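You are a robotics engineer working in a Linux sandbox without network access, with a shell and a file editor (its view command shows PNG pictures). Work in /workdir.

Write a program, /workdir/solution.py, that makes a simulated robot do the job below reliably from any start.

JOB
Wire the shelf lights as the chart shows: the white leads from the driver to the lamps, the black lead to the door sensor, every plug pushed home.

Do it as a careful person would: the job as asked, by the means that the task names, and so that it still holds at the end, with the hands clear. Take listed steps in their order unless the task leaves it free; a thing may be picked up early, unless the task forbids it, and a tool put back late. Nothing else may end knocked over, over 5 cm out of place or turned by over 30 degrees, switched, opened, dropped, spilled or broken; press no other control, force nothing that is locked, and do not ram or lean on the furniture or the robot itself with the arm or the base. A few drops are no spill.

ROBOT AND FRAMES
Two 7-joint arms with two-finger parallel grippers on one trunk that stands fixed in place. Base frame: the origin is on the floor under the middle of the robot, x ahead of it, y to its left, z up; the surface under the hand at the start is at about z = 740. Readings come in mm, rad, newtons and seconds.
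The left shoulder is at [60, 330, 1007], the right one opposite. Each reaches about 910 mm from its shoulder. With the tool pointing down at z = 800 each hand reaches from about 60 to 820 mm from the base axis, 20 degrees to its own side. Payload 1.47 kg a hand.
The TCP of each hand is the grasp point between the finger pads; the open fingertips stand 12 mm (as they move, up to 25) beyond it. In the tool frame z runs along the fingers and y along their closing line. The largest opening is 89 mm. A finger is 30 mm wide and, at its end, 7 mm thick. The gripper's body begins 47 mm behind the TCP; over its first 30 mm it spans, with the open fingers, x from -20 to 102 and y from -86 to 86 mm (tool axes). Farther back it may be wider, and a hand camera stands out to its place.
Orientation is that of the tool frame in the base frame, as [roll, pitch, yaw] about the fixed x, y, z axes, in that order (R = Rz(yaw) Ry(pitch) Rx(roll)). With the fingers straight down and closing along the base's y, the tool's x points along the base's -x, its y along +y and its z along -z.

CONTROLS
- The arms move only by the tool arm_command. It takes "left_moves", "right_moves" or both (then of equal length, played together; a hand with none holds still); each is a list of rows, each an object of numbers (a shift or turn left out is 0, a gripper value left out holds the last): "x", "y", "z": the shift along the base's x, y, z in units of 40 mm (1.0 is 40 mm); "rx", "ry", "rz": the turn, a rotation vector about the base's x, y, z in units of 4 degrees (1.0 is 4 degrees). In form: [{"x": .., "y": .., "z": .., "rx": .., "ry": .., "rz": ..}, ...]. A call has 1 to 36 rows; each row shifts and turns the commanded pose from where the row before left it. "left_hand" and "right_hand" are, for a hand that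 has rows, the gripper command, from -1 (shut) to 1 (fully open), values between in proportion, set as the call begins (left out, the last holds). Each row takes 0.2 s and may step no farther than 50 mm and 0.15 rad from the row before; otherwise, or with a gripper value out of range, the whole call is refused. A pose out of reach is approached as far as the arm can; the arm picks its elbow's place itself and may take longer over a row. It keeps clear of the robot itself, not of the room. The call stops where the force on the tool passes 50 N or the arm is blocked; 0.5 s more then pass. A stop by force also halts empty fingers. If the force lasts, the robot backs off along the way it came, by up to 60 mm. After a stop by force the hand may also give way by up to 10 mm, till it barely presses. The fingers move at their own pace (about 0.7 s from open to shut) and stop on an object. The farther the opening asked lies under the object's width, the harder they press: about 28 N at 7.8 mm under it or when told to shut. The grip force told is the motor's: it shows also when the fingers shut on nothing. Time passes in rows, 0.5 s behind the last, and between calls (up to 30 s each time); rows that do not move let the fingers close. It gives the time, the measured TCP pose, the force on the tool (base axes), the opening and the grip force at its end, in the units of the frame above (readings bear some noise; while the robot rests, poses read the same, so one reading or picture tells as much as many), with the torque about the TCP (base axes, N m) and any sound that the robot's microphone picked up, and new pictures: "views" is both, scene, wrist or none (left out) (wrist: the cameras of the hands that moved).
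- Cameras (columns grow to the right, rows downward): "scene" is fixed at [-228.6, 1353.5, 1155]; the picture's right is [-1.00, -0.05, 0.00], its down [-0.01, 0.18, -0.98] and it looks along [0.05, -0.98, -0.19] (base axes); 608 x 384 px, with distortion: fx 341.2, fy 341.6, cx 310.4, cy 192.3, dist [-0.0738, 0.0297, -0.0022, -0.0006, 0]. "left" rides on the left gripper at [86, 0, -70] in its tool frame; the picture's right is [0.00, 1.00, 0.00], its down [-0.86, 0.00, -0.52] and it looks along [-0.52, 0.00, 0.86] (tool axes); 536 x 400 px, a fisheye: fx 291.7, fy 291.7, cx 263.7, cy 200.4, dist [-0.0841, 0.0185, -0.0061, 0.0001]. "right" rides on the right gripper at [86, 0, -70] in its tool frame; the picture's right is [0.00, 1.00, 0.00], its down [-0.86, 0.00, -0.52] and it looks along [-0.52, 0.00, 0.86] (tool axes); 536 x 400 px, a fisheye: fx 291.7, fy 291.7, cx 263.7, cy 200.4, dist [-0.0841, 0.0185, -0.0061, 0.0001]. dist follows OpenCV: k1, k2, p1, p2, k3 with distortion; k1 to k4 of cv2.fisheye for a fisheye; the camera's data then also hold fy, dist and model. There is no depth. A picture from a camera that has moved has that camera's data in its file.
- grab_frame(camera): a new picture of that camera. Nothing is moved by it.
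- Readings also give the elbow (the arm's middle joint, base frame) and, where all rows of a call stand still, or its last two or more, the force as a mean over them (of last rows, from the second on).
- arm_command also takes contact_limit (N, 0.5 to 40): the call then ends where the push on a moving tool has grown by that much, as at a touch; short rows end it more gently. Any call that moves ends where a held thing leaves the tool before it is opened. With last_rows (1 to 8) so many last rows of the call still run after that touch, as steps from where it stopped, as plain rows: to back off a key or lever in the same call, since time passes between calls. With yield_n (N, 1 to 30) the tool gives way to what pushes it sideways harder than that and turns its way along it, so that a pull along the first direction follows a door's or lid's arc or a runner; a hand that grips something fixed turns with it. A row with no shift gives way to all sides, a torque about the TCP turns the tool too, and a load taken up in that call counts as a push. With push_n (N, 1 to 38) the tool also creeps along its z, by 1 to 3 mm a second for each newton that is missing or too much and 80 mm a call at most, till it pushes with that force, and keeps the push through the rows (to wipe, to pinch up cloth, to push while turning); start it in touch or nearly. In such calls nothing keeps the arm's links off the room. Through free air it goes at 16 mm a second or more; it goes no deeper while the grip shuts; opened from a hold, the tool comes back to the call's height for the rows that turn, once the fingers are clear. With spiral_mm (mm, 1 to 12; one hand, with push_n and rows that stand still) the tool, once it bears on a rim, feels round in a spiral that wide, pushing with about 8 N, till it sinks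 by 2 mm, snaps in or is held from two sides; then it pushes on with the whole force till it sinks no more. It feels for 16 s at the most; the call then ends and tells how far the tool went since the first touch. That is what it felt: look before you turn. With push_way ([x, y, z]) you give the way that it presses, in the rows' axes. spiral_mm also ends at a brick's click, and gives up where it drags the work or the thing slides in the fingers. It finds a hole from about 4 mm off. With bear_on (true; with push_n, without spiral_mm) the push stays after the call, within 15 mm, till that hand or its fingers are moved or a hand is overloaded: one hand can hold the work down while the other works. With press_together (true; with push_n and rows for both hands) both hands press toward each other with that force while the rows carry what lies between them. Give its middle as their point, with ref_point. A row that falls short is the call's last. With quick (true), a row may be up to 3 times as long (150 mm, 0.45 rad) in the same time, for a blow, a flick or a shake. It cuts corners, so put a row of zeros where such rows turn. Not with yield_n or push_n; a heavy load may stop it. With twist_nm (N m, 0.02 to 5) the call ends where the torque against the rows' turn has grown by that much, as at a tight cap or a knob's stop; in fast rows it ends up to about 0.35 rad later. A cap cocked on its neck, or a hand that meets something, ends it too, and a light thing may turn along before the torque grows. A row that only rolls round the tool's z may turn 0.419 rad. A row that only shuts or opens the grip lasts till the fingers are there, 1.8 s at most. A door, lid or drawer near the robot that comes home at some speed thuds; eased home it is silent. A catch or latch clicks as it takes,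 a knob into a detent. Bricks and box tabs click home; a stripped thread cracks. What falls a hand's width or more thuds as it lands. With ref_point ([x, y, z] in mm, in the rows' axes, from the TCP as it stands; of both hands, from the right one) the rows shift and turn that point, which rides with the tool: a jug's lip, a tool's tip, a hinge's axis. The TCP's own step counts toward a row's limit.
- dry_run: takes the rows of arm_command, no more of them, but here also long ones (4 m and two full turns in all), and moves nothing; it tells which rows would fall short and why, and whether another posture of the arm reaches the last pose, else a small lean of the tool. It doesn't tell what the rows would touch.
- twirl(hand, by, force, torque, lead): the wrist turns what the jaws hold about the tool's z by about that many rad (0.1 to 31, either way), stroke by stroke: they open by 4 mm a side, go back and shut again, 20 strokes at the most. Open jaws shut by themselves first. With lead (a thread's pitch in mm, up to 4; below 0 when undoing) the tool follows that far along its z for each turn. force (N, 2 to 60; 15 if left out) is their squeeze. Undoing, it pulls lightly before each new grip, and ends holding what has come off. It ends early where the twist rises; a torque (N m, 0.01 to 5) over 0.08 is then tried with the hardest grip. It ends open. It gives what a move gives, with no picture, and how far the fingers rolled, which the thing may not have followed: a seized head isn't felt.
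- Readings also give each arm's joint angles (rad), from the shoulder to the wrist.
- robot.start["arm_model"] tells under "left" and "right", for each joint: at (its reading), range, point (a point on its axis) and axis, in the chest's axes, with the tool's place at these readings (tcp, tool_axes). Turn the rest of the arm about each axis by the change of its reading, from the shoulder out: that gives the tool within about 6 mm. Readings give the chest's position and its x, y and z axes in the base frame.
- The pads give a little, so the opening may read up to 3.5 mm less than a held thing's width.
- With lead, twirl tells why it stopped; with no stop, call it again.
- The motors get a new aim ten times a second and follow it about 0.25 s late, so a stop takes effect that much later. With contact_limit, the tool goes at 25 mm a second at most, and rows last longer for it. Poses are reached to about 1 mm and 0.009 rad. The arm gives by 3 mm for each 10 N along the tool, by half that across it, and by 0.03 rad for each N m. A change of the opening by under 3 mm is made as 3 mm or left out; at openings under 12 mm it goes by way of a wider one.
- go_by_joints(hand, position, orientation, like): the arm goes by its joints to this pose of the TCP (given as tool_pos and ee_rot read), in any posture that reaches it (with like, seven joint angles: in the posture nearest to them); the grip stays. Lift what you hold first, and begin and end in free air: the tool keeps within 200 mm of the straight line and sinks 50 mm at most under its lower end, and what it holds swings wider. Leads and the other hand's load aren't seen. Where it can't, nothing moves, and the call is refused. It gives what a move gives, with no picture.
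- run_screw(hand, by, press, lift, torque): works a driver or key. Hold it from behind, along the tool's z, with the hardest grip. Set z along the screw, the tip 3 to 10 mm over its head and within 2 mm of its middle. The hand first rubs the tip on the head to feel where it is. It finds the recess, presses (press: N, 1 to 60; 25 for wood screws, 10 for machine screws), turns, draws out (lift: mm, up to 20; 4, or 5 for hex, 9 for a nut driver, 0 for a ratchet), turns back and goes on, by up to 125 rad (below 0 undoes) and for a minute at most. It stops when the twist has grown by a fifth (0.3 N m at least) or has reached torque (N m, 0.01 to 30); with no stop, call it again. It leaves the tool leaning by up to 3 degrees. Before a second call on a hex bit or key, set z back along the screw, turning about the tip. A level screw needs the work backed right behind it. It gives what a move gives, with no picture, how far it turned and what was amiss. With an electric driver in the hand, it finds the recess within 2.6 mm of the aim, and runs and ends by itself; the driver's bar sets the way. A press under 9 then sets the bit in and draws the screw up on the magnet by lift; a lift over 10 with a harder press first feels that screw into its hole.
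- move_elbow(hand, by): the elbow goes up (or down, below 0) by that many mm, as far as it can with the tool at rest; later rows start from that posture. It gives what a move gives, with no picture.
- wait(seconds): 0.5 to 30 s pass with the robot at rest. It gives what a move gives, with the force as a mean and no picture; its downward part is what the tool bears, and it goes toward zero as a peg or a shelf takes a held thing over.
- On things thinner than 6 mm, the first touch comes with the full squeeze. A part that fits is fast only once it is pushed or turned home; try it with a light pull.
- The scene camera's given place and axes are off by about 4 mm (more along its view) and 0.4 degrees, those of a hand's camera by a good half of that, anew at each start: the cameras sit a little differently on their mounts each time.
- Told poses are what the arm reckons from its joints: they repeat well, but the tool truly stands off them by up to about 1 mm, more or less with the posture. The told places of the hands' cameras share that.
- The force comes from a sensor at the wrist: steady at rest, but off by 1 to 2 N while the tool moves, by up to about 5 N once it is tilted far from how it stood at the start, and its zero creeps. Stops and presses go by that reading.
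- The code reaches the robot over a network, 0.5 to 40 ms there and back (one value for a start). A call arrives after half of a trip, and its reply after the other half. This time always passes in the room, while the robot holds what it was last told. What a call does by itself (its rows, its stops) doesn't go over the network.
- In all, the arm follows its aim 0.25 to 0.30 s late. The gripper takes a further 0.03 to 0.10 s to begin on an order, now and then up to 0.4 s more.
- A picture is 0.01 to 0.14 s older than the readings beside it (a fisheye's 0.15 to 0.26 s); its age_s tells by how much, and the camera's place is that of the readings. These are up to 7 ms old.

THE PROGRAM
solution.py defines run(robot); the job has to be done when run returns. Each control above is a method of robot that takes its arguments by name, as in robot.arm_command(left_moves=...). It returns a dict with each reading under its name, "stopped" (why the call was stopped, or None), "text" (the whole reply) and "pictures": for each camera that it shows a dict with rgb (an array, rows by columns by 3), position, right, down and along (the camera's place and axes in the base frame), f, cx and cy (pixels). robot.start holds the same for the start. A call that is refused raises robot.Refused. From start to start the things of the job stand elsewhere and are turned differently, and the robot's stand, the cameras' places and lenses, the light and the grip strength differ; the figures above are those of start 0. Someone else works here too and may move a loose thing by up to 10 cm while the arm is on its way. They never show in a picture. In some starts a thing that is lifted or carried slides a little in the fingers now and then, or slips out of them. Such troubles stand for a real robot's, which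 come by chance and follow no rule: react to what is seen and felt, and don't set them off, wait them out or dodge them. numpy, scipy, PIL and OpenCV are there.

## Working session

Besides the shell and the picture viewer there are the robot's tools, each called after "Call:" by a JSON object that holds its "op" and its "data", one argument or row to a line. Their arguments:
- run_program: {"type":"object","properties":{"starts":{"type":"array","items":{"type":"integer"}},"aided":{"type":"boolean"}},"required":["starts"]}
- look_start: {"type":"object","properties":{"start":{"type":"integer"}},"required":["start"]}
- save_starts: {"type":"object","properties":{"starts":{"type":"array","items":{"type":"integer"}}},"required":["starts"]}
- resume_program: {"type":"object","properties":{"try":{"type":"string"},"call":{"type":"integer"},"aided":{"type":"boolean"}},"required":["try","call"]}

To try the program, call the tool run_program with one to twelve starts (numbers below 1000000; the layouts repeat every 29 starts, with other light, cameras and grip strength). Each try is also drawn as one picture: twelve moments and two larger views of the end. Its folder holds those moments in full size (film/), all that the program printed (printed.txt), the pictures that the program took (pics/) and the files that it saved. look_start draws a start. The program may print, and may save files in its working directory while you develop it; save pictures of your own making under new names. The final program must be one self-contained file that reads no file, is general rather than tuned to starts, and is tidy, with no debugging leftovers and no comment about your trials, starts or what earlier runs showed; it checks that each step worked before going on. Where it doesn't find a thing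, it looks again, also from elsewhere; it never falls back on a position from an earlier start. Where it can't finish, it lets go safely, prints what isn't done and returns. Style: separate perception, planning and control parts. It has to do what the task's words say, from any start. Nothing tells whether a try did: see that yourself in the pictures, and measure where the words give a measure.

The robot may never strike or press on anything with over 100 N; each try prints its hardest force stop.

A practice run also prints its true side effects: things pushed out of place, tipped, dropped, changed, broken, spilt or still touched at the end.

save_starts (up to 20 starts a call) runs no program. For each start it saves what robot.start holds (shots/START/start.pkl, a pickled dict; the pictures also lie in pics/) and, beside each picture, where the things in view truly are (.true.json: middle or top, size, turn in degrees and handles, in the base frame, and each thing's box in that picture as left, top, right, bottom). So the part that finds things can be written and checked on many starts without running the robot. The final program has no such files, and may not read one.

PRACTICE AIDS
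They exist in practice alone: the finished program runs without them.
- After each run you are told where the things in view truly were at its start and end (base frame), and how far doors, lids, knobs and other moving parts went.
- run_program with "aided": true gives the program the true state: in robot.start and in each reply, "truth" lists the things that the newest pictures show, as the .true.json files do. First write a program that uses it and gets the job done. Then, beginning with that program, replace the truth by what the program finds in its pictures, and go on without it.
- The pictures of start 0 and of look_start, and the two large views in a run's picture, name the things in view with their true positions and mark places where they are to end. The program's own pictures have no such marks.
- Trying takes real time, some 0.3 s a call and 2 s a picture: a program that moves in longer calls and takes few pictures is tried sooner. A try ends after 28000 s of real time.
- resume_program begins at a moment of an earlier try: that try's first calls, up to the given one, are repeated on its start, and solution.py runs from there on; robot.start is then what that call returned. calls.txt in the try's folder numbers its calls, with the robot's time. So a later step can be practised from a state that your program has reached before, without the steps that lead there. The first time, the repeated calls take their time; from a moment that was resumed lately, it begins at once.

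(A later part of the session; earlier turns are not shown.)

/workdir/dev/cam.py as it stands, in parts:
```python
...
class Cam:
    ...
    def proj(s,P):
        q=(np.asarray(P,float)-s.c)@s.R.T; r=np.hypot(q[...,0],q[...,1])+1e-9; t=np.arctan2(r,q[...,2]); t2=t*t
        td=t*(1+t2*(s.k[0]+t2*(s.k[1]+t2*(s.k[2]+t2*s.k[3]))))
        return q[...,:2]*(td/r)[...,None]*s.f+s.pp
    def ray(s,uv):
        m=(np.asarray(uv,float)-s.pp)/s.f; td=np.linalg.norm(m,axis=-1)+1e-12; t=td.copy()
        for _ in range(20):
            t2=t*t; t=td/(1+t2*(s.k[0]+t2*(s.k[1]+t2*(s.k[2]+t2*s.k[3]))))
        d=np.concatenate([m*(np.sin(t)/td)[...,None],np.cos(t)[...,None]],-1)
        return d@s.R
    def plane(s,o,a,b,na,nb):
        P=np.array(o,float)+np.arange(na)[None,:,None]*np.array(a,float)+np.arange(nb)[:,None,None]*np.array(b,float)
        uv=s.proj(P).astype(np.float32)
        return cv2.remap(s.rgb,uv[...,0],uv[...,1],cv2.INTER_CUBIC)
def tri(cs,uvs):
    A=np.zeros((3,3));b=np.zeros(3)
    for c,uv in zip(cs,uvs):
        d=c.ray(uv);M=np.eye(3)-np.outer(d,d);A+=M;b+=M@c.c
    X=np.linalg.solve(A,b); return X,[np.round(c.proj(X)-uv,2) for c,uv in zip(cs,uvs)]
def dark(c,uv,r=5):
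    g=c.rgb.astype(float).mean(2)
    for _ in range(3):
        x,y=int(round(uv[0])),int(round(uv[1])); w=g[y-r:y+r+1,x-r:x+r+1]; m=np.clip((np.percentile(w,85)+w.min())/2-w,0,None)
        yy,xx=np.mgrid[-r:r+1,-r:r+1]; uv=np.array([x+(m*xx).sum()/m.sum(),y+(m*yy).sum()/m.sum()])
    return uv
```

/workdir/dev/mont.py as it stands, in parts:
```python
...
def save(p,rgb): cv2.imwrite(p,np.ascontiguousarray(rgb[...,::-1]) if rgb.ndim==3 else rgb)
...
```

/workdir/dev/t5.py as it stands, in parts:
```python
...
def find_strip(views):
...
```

View /workdir/tmp/v.png

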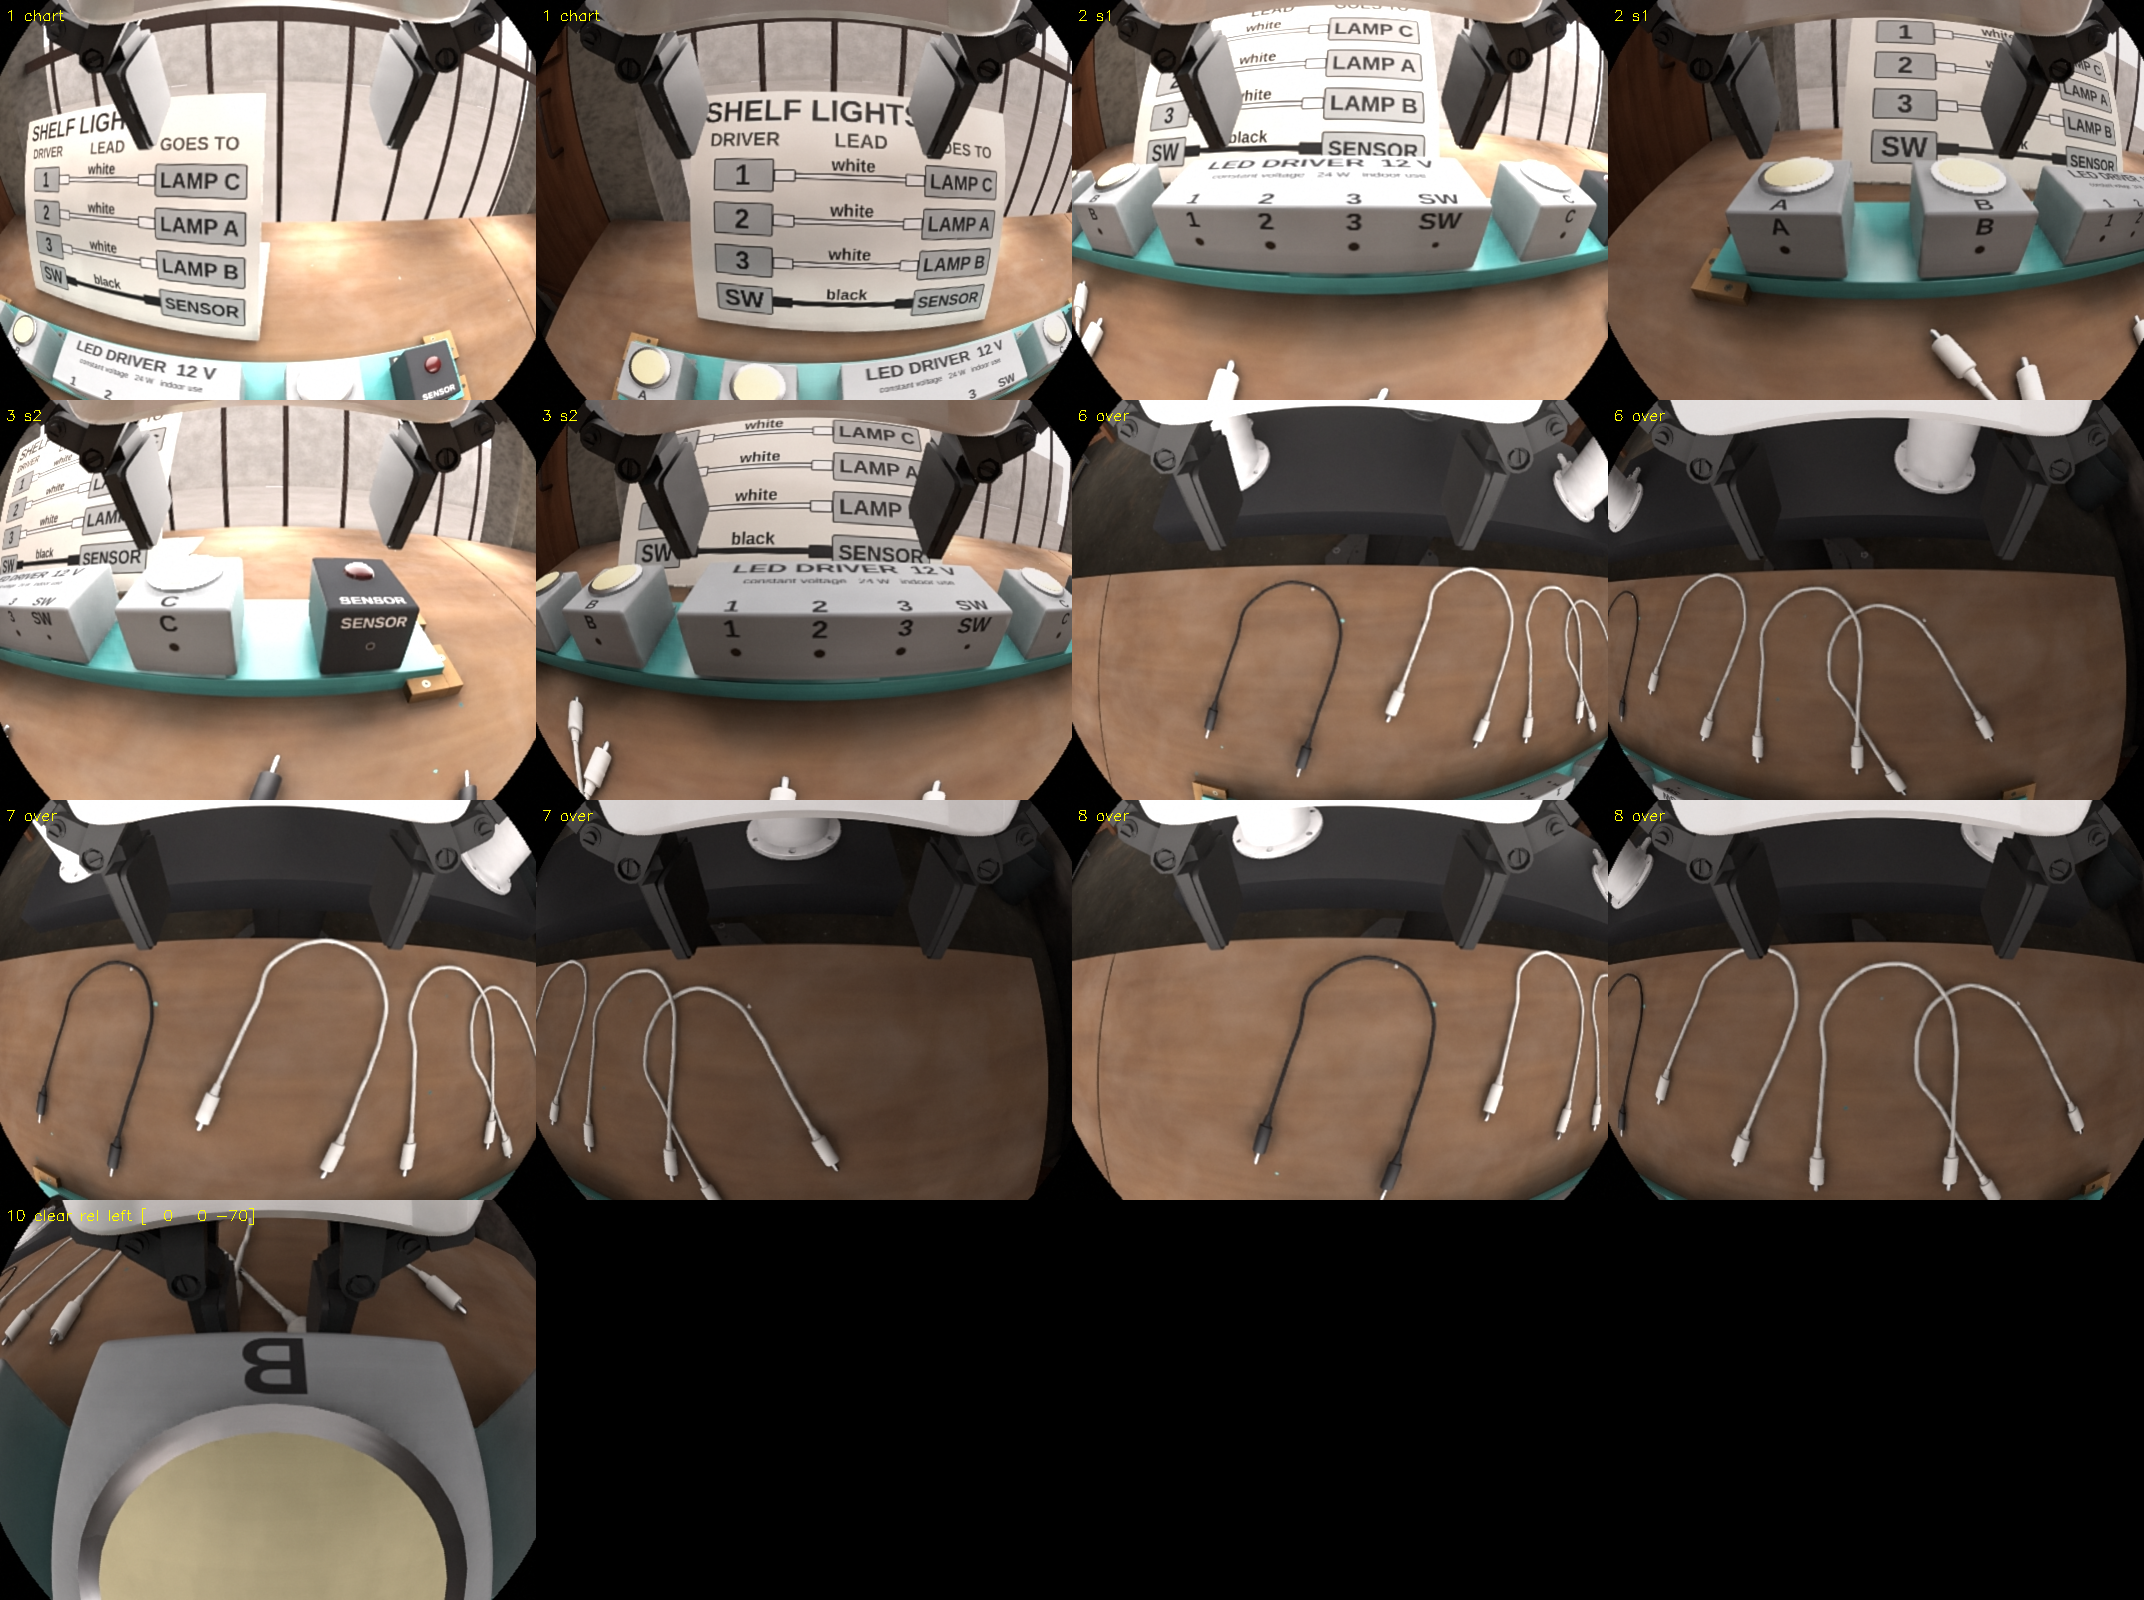

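```bash
cd /workdir; cat > dev/t6.py <<'E'
import sys,pickle,glob; sys.path.insert(0,'dev')
from cam import *; from mont import *
from scipy.spatial.transform import Rotation as Rot
from scipy import ndimage as ndi
from scipy.optimize import minimize
MOUNT_AXES=np.array([[0,1,0],[-0.8563,0,-0.5165],[-0.5165,0,0.8563]])
def calib(pics,w,tipz=12,outer=7):
    g=np.max([p['rgb'].mean(2) for p in pics],0)
    g=cv2.GaussianBlur(g,(0,0),0.7)
    c=Cam(pics[0]); c.R=MOUNT_AXES; c.c=np.array([86,0,-70.])
    ins=[];out=[]
    for sg in(-1,1):
        for y in np.linspace(outer-5,outer-1.5,8): ins.append([15,sg*(w/2+y),tipz-.5]); out.append([15,sg*(w/2+y),tipz+.5])
        for z in np.linspace(tipz-11,tipz-2,12): ins.append([15,sg*(w/2+outer-.4),z]); out.append([15,sg*(w/2+outer+.4),z])
    ins=np.array(ins);out=np.array(out)
    def sc(d):
        d=np.atleast_2d(d)[:,None]
        f=lambda P:ndi.map_coordinates(g,np.moveaxis(c.proj(P-d)[...,::-1],-1,0),order=1)
        a,b=f(ins),f(out)
        return ((b-a)/np.sqrt(a+b+30)).mean(1)
    r=np.arange(-8,8.1,.5); D=np.stack(np.meshgrid(r,r,r),-1).reshape(-1,3)
    s=sc(D); d=D[s.argmax()]
    r=np.arange(-1,1.01,.1); D=d+np.stack(np.meshgrid(r,r,r),-1).reshape(-1,3)
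    s=sc(D); return D[s.argmax()],s.max()
if __name__=='__main__':
    A=[]
    for s in range(29):
        d=pickle.load(open(f'shots/{s}/start.pkl','rb'))
        o=[]
        for h in('left','right'):
            r=calib([d['pictures'][h]],d[h+'_grip_width']); A.append(r[0]); o+=[r[0].round(1),round(r[1],1)]
        print(s,*o)
    A=np.array(A); print(A.mean(0),np.median(A,0),A.std(0)); print((A@MOUNT_AXES.T).std(0))
    for R in sorted(glob.glob('runs/008*')):
        log=pickle.load(open(R+'/log.pkl','rb'))
        for h in('left','right'):
            print(R,h,[calib([r['pictures'][h]],r[h+'_grip_width'])[0].round(1) for t,r in log[:3]],calib([r['pictures'][h] for t,r in log[:3]],log[0][1][h+'_grip_width']))
E
python3 dev/t6.py
```

```text
0 [-1.6 -2.2 -1.5] 3.0 [0.3 1.4 0.6] 3.5
1 [-0.8  0.2  2.4] 4.8 [-2.1 -2.1  2.8] 4.9
2 [-0.2 -0.5  0.1] 4.7 [-1.1 -0.6  0.3] 4.8
3 [-3.3 -1.   3.7] 3.3 [-4.8 -1.4  3.9] 4.5
4 [ 0.8 -0.3  0.1] 4.5 [-2.8  2.3  7.3] 6.0
5 [-0.9 -0.4 -0.1] 5.3 [-3.3  3.3  0.4] 4.5
6 [-3.  -0.2  5.2] 4.3 [-2.9  2.6  0.5] 3.8
7 [-1.5 -0.9 -3.4] 3.6 [-1.8 -1.5  4.1] 5.3
8 [ 0.3 -1.9  1. ] 4.6 [-0.6 -0.   2.1] 4.7
9 [-3.6 -0.8  1.9] 4.8 [-3.8  0.4  4.4] 4.1
10 [-0.  -1.2  3.5] 4.6 [-0.3  1.4  2.4] 6.1
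11 [-0.5 -0.4  2.8] 4.7 [-1.   0.8  1.7] 4.3
12 [-0.6  1.4  3.2] 4.5 [-3.3 -0.   5.6] 4.7
13 [-1.7 -2.   4. ] 3.8 [-0.9  0.7  0.9] 4.6
14 [-0.5  1.5  2.6] 4.1 [-4.1  0.2  5.2] 5.2
15 [-2.  -0.4  1.7] 5.5 [-1.1  1.1  1.3] 5.0
16 [-2.8  5.8  4.4] 4.2 [-1.6 -0.1 -3.5] 3.9
17 [-1.2  1.3  0.2] 4.0 [-1.6  0.9  3.2] 4.0
18 [ 2.  -1.2  0.5] 5.0 [-2.   0.6  1.5] 3.8
19 [-4.8  0.4  2.3] 4.7 [-1.5 -0.8  4.1] 5.4
20 [ 1.2  0.1 -1.6] 4.3 [ 1.7 -0.6  1.8] 4.6
21 [0.1 2.  4.7] 3.6 [ 2.1 -0.4 -1. ] 4.8
22 [-2.3  1.2  0.4] 4.5 [-0.9 -1.9 -0.4] 4.4
23 [-0.6  1.3 -0.9] 4.5 [-1.3 -0.2  4.3] 4.7
24 [-1.1  2.   2.7] 4.6 [-2.1 -0.4  3.6] 3.8
25 [-2.7  0.6  0.5] 4.5 [-1.8  3.6  1.5] 3.4
26 [-3.7  1.1  4.4] 4.8 [-1.9  0.6  0.5] 5.1
27 [ 2.2  1.4 -3.4] 3.2 [-1.9  0.3 -0.5] 4.3
28 [-0.1  1.2 -0. ] 4.4 [-3.2  2.3  6.3] 4.7
[-1.42241379  0.35517241  1.83275862] [-1.5   0.2   1.75] [1.61758047 1.499445   2.35726229]
[1.499445   1.33644205 2.52732151]
runs/008_start12 left [array([-0.6,  1.3,  3.3]), array([-0.6,  1.3,  3.2]), array([-0.4,  1.4,  3.1])] (array([-0.5,  1.4,  3.2]), np.float64(7.0410851290496534))
runs/008_start12 right [array([-3.2, -0. ,  5.5]), array([-3.2, -0. ,  5.5]), array([-3.3, -0. ,  5.7])] (array([-3.20000000e+00, -2.22044605e-16,  5.50000000e+00]), np.float64(6.294116065082662))
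runs/008_start19 left [array([-4.8,  0.4,  2.4]), array([-4.8,  0.4,  2.4]), array([-4.7,  0.5,  2.3])] (array([-4.8,  0.4,  2.3]), np.float64(5.486229418246373))
runs/008_start19 right [array([-1.3, -0.8,  3.8]), array([-1.3, -0.8,  3.9]), array([-1.4, -0.8,  3.9])] (array([-1.3, -0.8,  3.9]), np.float64(6.463444753357102))
runs/008_start28 left [array([-0.1,  1.2,  0.1]), array([-0.3,  1.2,  0.3]), array([-0. ,  1.1,  0.4])] (array([-0.1,  1.2,  0.1]), np.float64(5.228214872169337))
runs/008_start28 right [array([-3.2,  2.3,  6.4]), array([-3.1,  2.3,  6.6]), array([-3.1,  2.3,  6.3])] (array([-3.2,  2.3,  6.4]), np.float64(5.572823064107068))
runs/008_start3 left [array([-3.3, -1. ,  3.7]), array([-3.3, -1.1,  3.7]), array([-3.1, -1. ,  3.5])] (array([-3.3, -1. ,  3.7]), np.float64(4.574810476031443))
runs/008_start3 right [array([-4.8, -1.4,  3.9]), array([-4.7, -1.4,  3.7]), array([-4.8, -1.3,  3.9])] (array([-4.7, -1.4,  3.7]), np.float64(6.760648294023229))
```

```bash
cd /workdir; cat > dev/t7.py <<'E'
import sys; sys.path.insert(0,'dev')
from t6 import *
P=[]
for s in range(29):
    d=pickle.load(open(f'shots/{s}/start.pkl','rb'))
    for h in('left','right'): P.append((d['pictures'][h],d[h+'_grip_width']))
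for tz,o in((12,6),(11.7,6),(12,6.2)):
    A=np.array([calib([p],w,tz,o)[0] for p,w in P]); print(tz,o,A.mean(0),(A@MOUNT_AXES.T).mean(0))
E
python3 dev/t7.py
```

```text
12 6 [-2.77931034  0.34827586  3.39655172] [0.34827586 0.62560448 4.34398103]
11.7 6 [-2.77931034  0.34827586  3.09655172] [0.34827586 0.78055448 4.08709103]
12 6.2 [-2.51206897  0.34827586  3.08448276] [0.34827586 0.55794931 3.93872621]
```

```bash
cd /workdir; sed -i 's/for tz,o in.*/for tz,o in((12,8),(12,8.2),(12.2,8.2)):/' dev/t7.py; python3 dev/t7.py; cat > dev/t8.py <<'E'
import sys; sys.path.insert(0,'dev')
from t6 import *
from t5 import find_strip
OFF=dict(A=310,B=190,p1=75,p2=25,p3=-25,SW=-75,C=-190)
for R in sorted(glob.glob('runs/008*')):
    log=pickle.load(open(R+'/log.pkl','rb'))
    st=pickle.load(open('shots/%s/start.pkl'%R.split('start')[1],'rb'))
    s,o,a,b,_,_=find_strip([Cam(st['pictures'][k]) for k in('left','right')]); yc=(a+b)/2; fx=o+s*yc
    V=[]
    for h in('left','right'):
        d=calib([r['pictures'][h] for t,r in log[:3]],log[0][1][h+'_grip_width'],12,8.2)[0]
        for t,r in log[1:3]:
            c=Cam(r['pictures'][h]); c.c=c.c+c.R.T@MOUNT_AXES@d; c.h=h; V.append(c)
    fx0=round(fx/50)*50; yc0=round(yc/50)*50
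    print(R,fx0,yc0)
    for n,y in OFF.items():
        P=np.array([fx0,yc0+y,784.]); obs=[]
        for c in V:
            if abs(c.c[1]-P[1])<190:
                uv=dark(c,c.proj(P),4 if abs(c.c[1]-P[1])>100 else 7); dd=c.ray(uv); obs.append((c,uv,c.c+dd*(fx0-c.c[0])/dd[0]))
        print(' ',n,[(c.h[0],(X-P).round(1).tolist()[1:]) for c,uv,X in obs],(tri([o[0] for o in obs],[o[1] for o in obs])[0]-P).round(1) if len(obs)>1 else '')
E
python3 dev/t8.py
```

```text
12 8 [-0.06551724  0.35689655  0.26206897] [ 0.35689655 -0.07925621  0.25824931]
12 8.2 [ 0.2         0.36034483 -0.03793103] [ 0.36034483 -0.15166862 -0.13578034]
12.2 8.2 [0.2        0.36034483 0.16206897] [ 0.36034483 -0.25496862  0.03547966]
runs/008_start12 500 -150
  A [('l', [0.1, -2.8])] 
  B [('l', [-0.8, -2.7]), ('l', [1.4, -2.8])] [-1.3 -0.2 -1.7]
  p1 [('l', [-2.2, -2.7]), ('l', [0.5, -2.9]), ('r', [1.7, -1.4])] [-1.7  0.4 -0.8]
  p2 [('l', [0.1, -3.0]), ('r', [1.4, -1.2])] [-3.4  0.4  0.9]
  p3 [('l', [-0.6, -3.0]), ('r', [1.4, -1.2])] [-4.3  1.6  1.6]
  SW [('l', [-1.3, -3.1]), ('r', [1.6, -1.2]), ('r', [3.0, -1.2])] [-1.7  1.4 -0.4]
  C [('r', [2.4, -0.9]), ('r', [1.9, -0.9])] [ 0.3  2.  -1.2]
runs/008_start19 550 50
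  A [('l', [-1.4, -2.1])] 
  B [('l', [-1.3, -1.8]), ('l', [0.5, -2.0])] [-1.  -0.8 -1. ]
  p1 [('l', [-1.1, -1.5]), ('l', [-0.2, -2.8]), ('r', [-0.2, -2.0])] [-0.7 -0.6 -1.5]
  p2 [('l', [-0.3, -3.1]), ('r', [-0.6, -2.0])] [ 0.4 -0.4 -2.9]
  p3 [('l', [-0.5, -3.5]), ('r', [-1.1, -2.0])] [ 1.8 -1.1 -4.3]
  SW [('l', [-0.7, -3.9]), ('r', [-1.5, -2.1]), ('r', [2.6, -3.3])] [-1.6 -0.1 -1.7]
  C [('r', [-2.3, -2.3]), ('r', [0.5, -2.9])] [-1.7 -0.4 -1.2]
runs/008_start28 600 -150
  A [('l', [0.9, -4.3])] 
  B [('l', [-0.9, -4.1]), ('l', [1.9, -4.0])] [-1.7 -0.1 -2.6]
  p1 [('l', [-2.5, -3.9]), ('l', [0.5, -3.8]), ('r', [2.0, -2.7])] [-2.   0.3 -1.7]
  p2 [('l', [-0.2, -3.8]), ('r', [1.1, -2.6])] [-3.8  0.   0.1]
  p3 [('l', [-0.8, -3.6]), ('r', [0.5, -2.6])] [-3.3  0.7 -0.3]
  SW [('l', [-1.7, -3.6]), ('r', [-0.2, -2.6]), ('r', [4.0, -3.4])] [-2.4  0.6 -1.1]
  C [('r', [-1.3, -2.5]), ('r', [2.0, -3.0])] [-1.9  1.1 -1.1]
runs/008_start3 500 50
  A [('l', [-0.2, -3.5])] 
  B [('l', [-1.2, -4.2]), ('l', [0.5, -2.6])] [-1.2 -0.5 -2.4]
  p1 [('l', [-3.0, -4.8]), ('l', [0.2, -3.0]), ('r', [0.3, -2.5])] [-1.3 -0.2 -2.3]
  p2 [('l', [-0.1, -3.4]), ('r', [-0.3, -2.6])] [ 0.5 -0.1 -3.4]
  p3 [('l', [-0.3, -3.6]), ('r', [-0.8, -2.7])] [ 1.6 -0.9 -4.5]
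  SW [('l', [-0.7, -3.9]), ('r', [-1.4, -2.9]), ('r', [1.9, -2.2])] [-1.5  0.1 -1.7]
  C [('r', [-2.8, -3.1]), ('r', [0.6, -2.5])] [-1.8 -0.1 -1.2]
```

```bash
cd /workdir; cat > dev/t9.py <<'E'
import sys; sys.path.insert(0,'dev')
from t6 import *
ims=[]
for R,fx,yc in (('runs/008_start12',500,-150),('runs/008_start19',550,50)):
    log=pickle.load(open(R+'/log.pkl','rb'))
    row=[]
    for h in('left','right'):
        d=calib([r['pictures'][h] for t,r in log[:3]],log[0][1][h+'_grip_width'],12,8.2)[0]
        for t,r in log[1:3]:
            c=Cam(r['pictures'][h]); c.c=c.c+c.R.T@MOUNT_AXES@d
            ims.append(c.plane([fx-1,c.c[1]+190,815],[0,-.2,0],[0,0,-.2],1900,200))
save('tmp/v.png',np.vstack(ims))
E
python3 dev/t9.py
```

```text
(no output)
```

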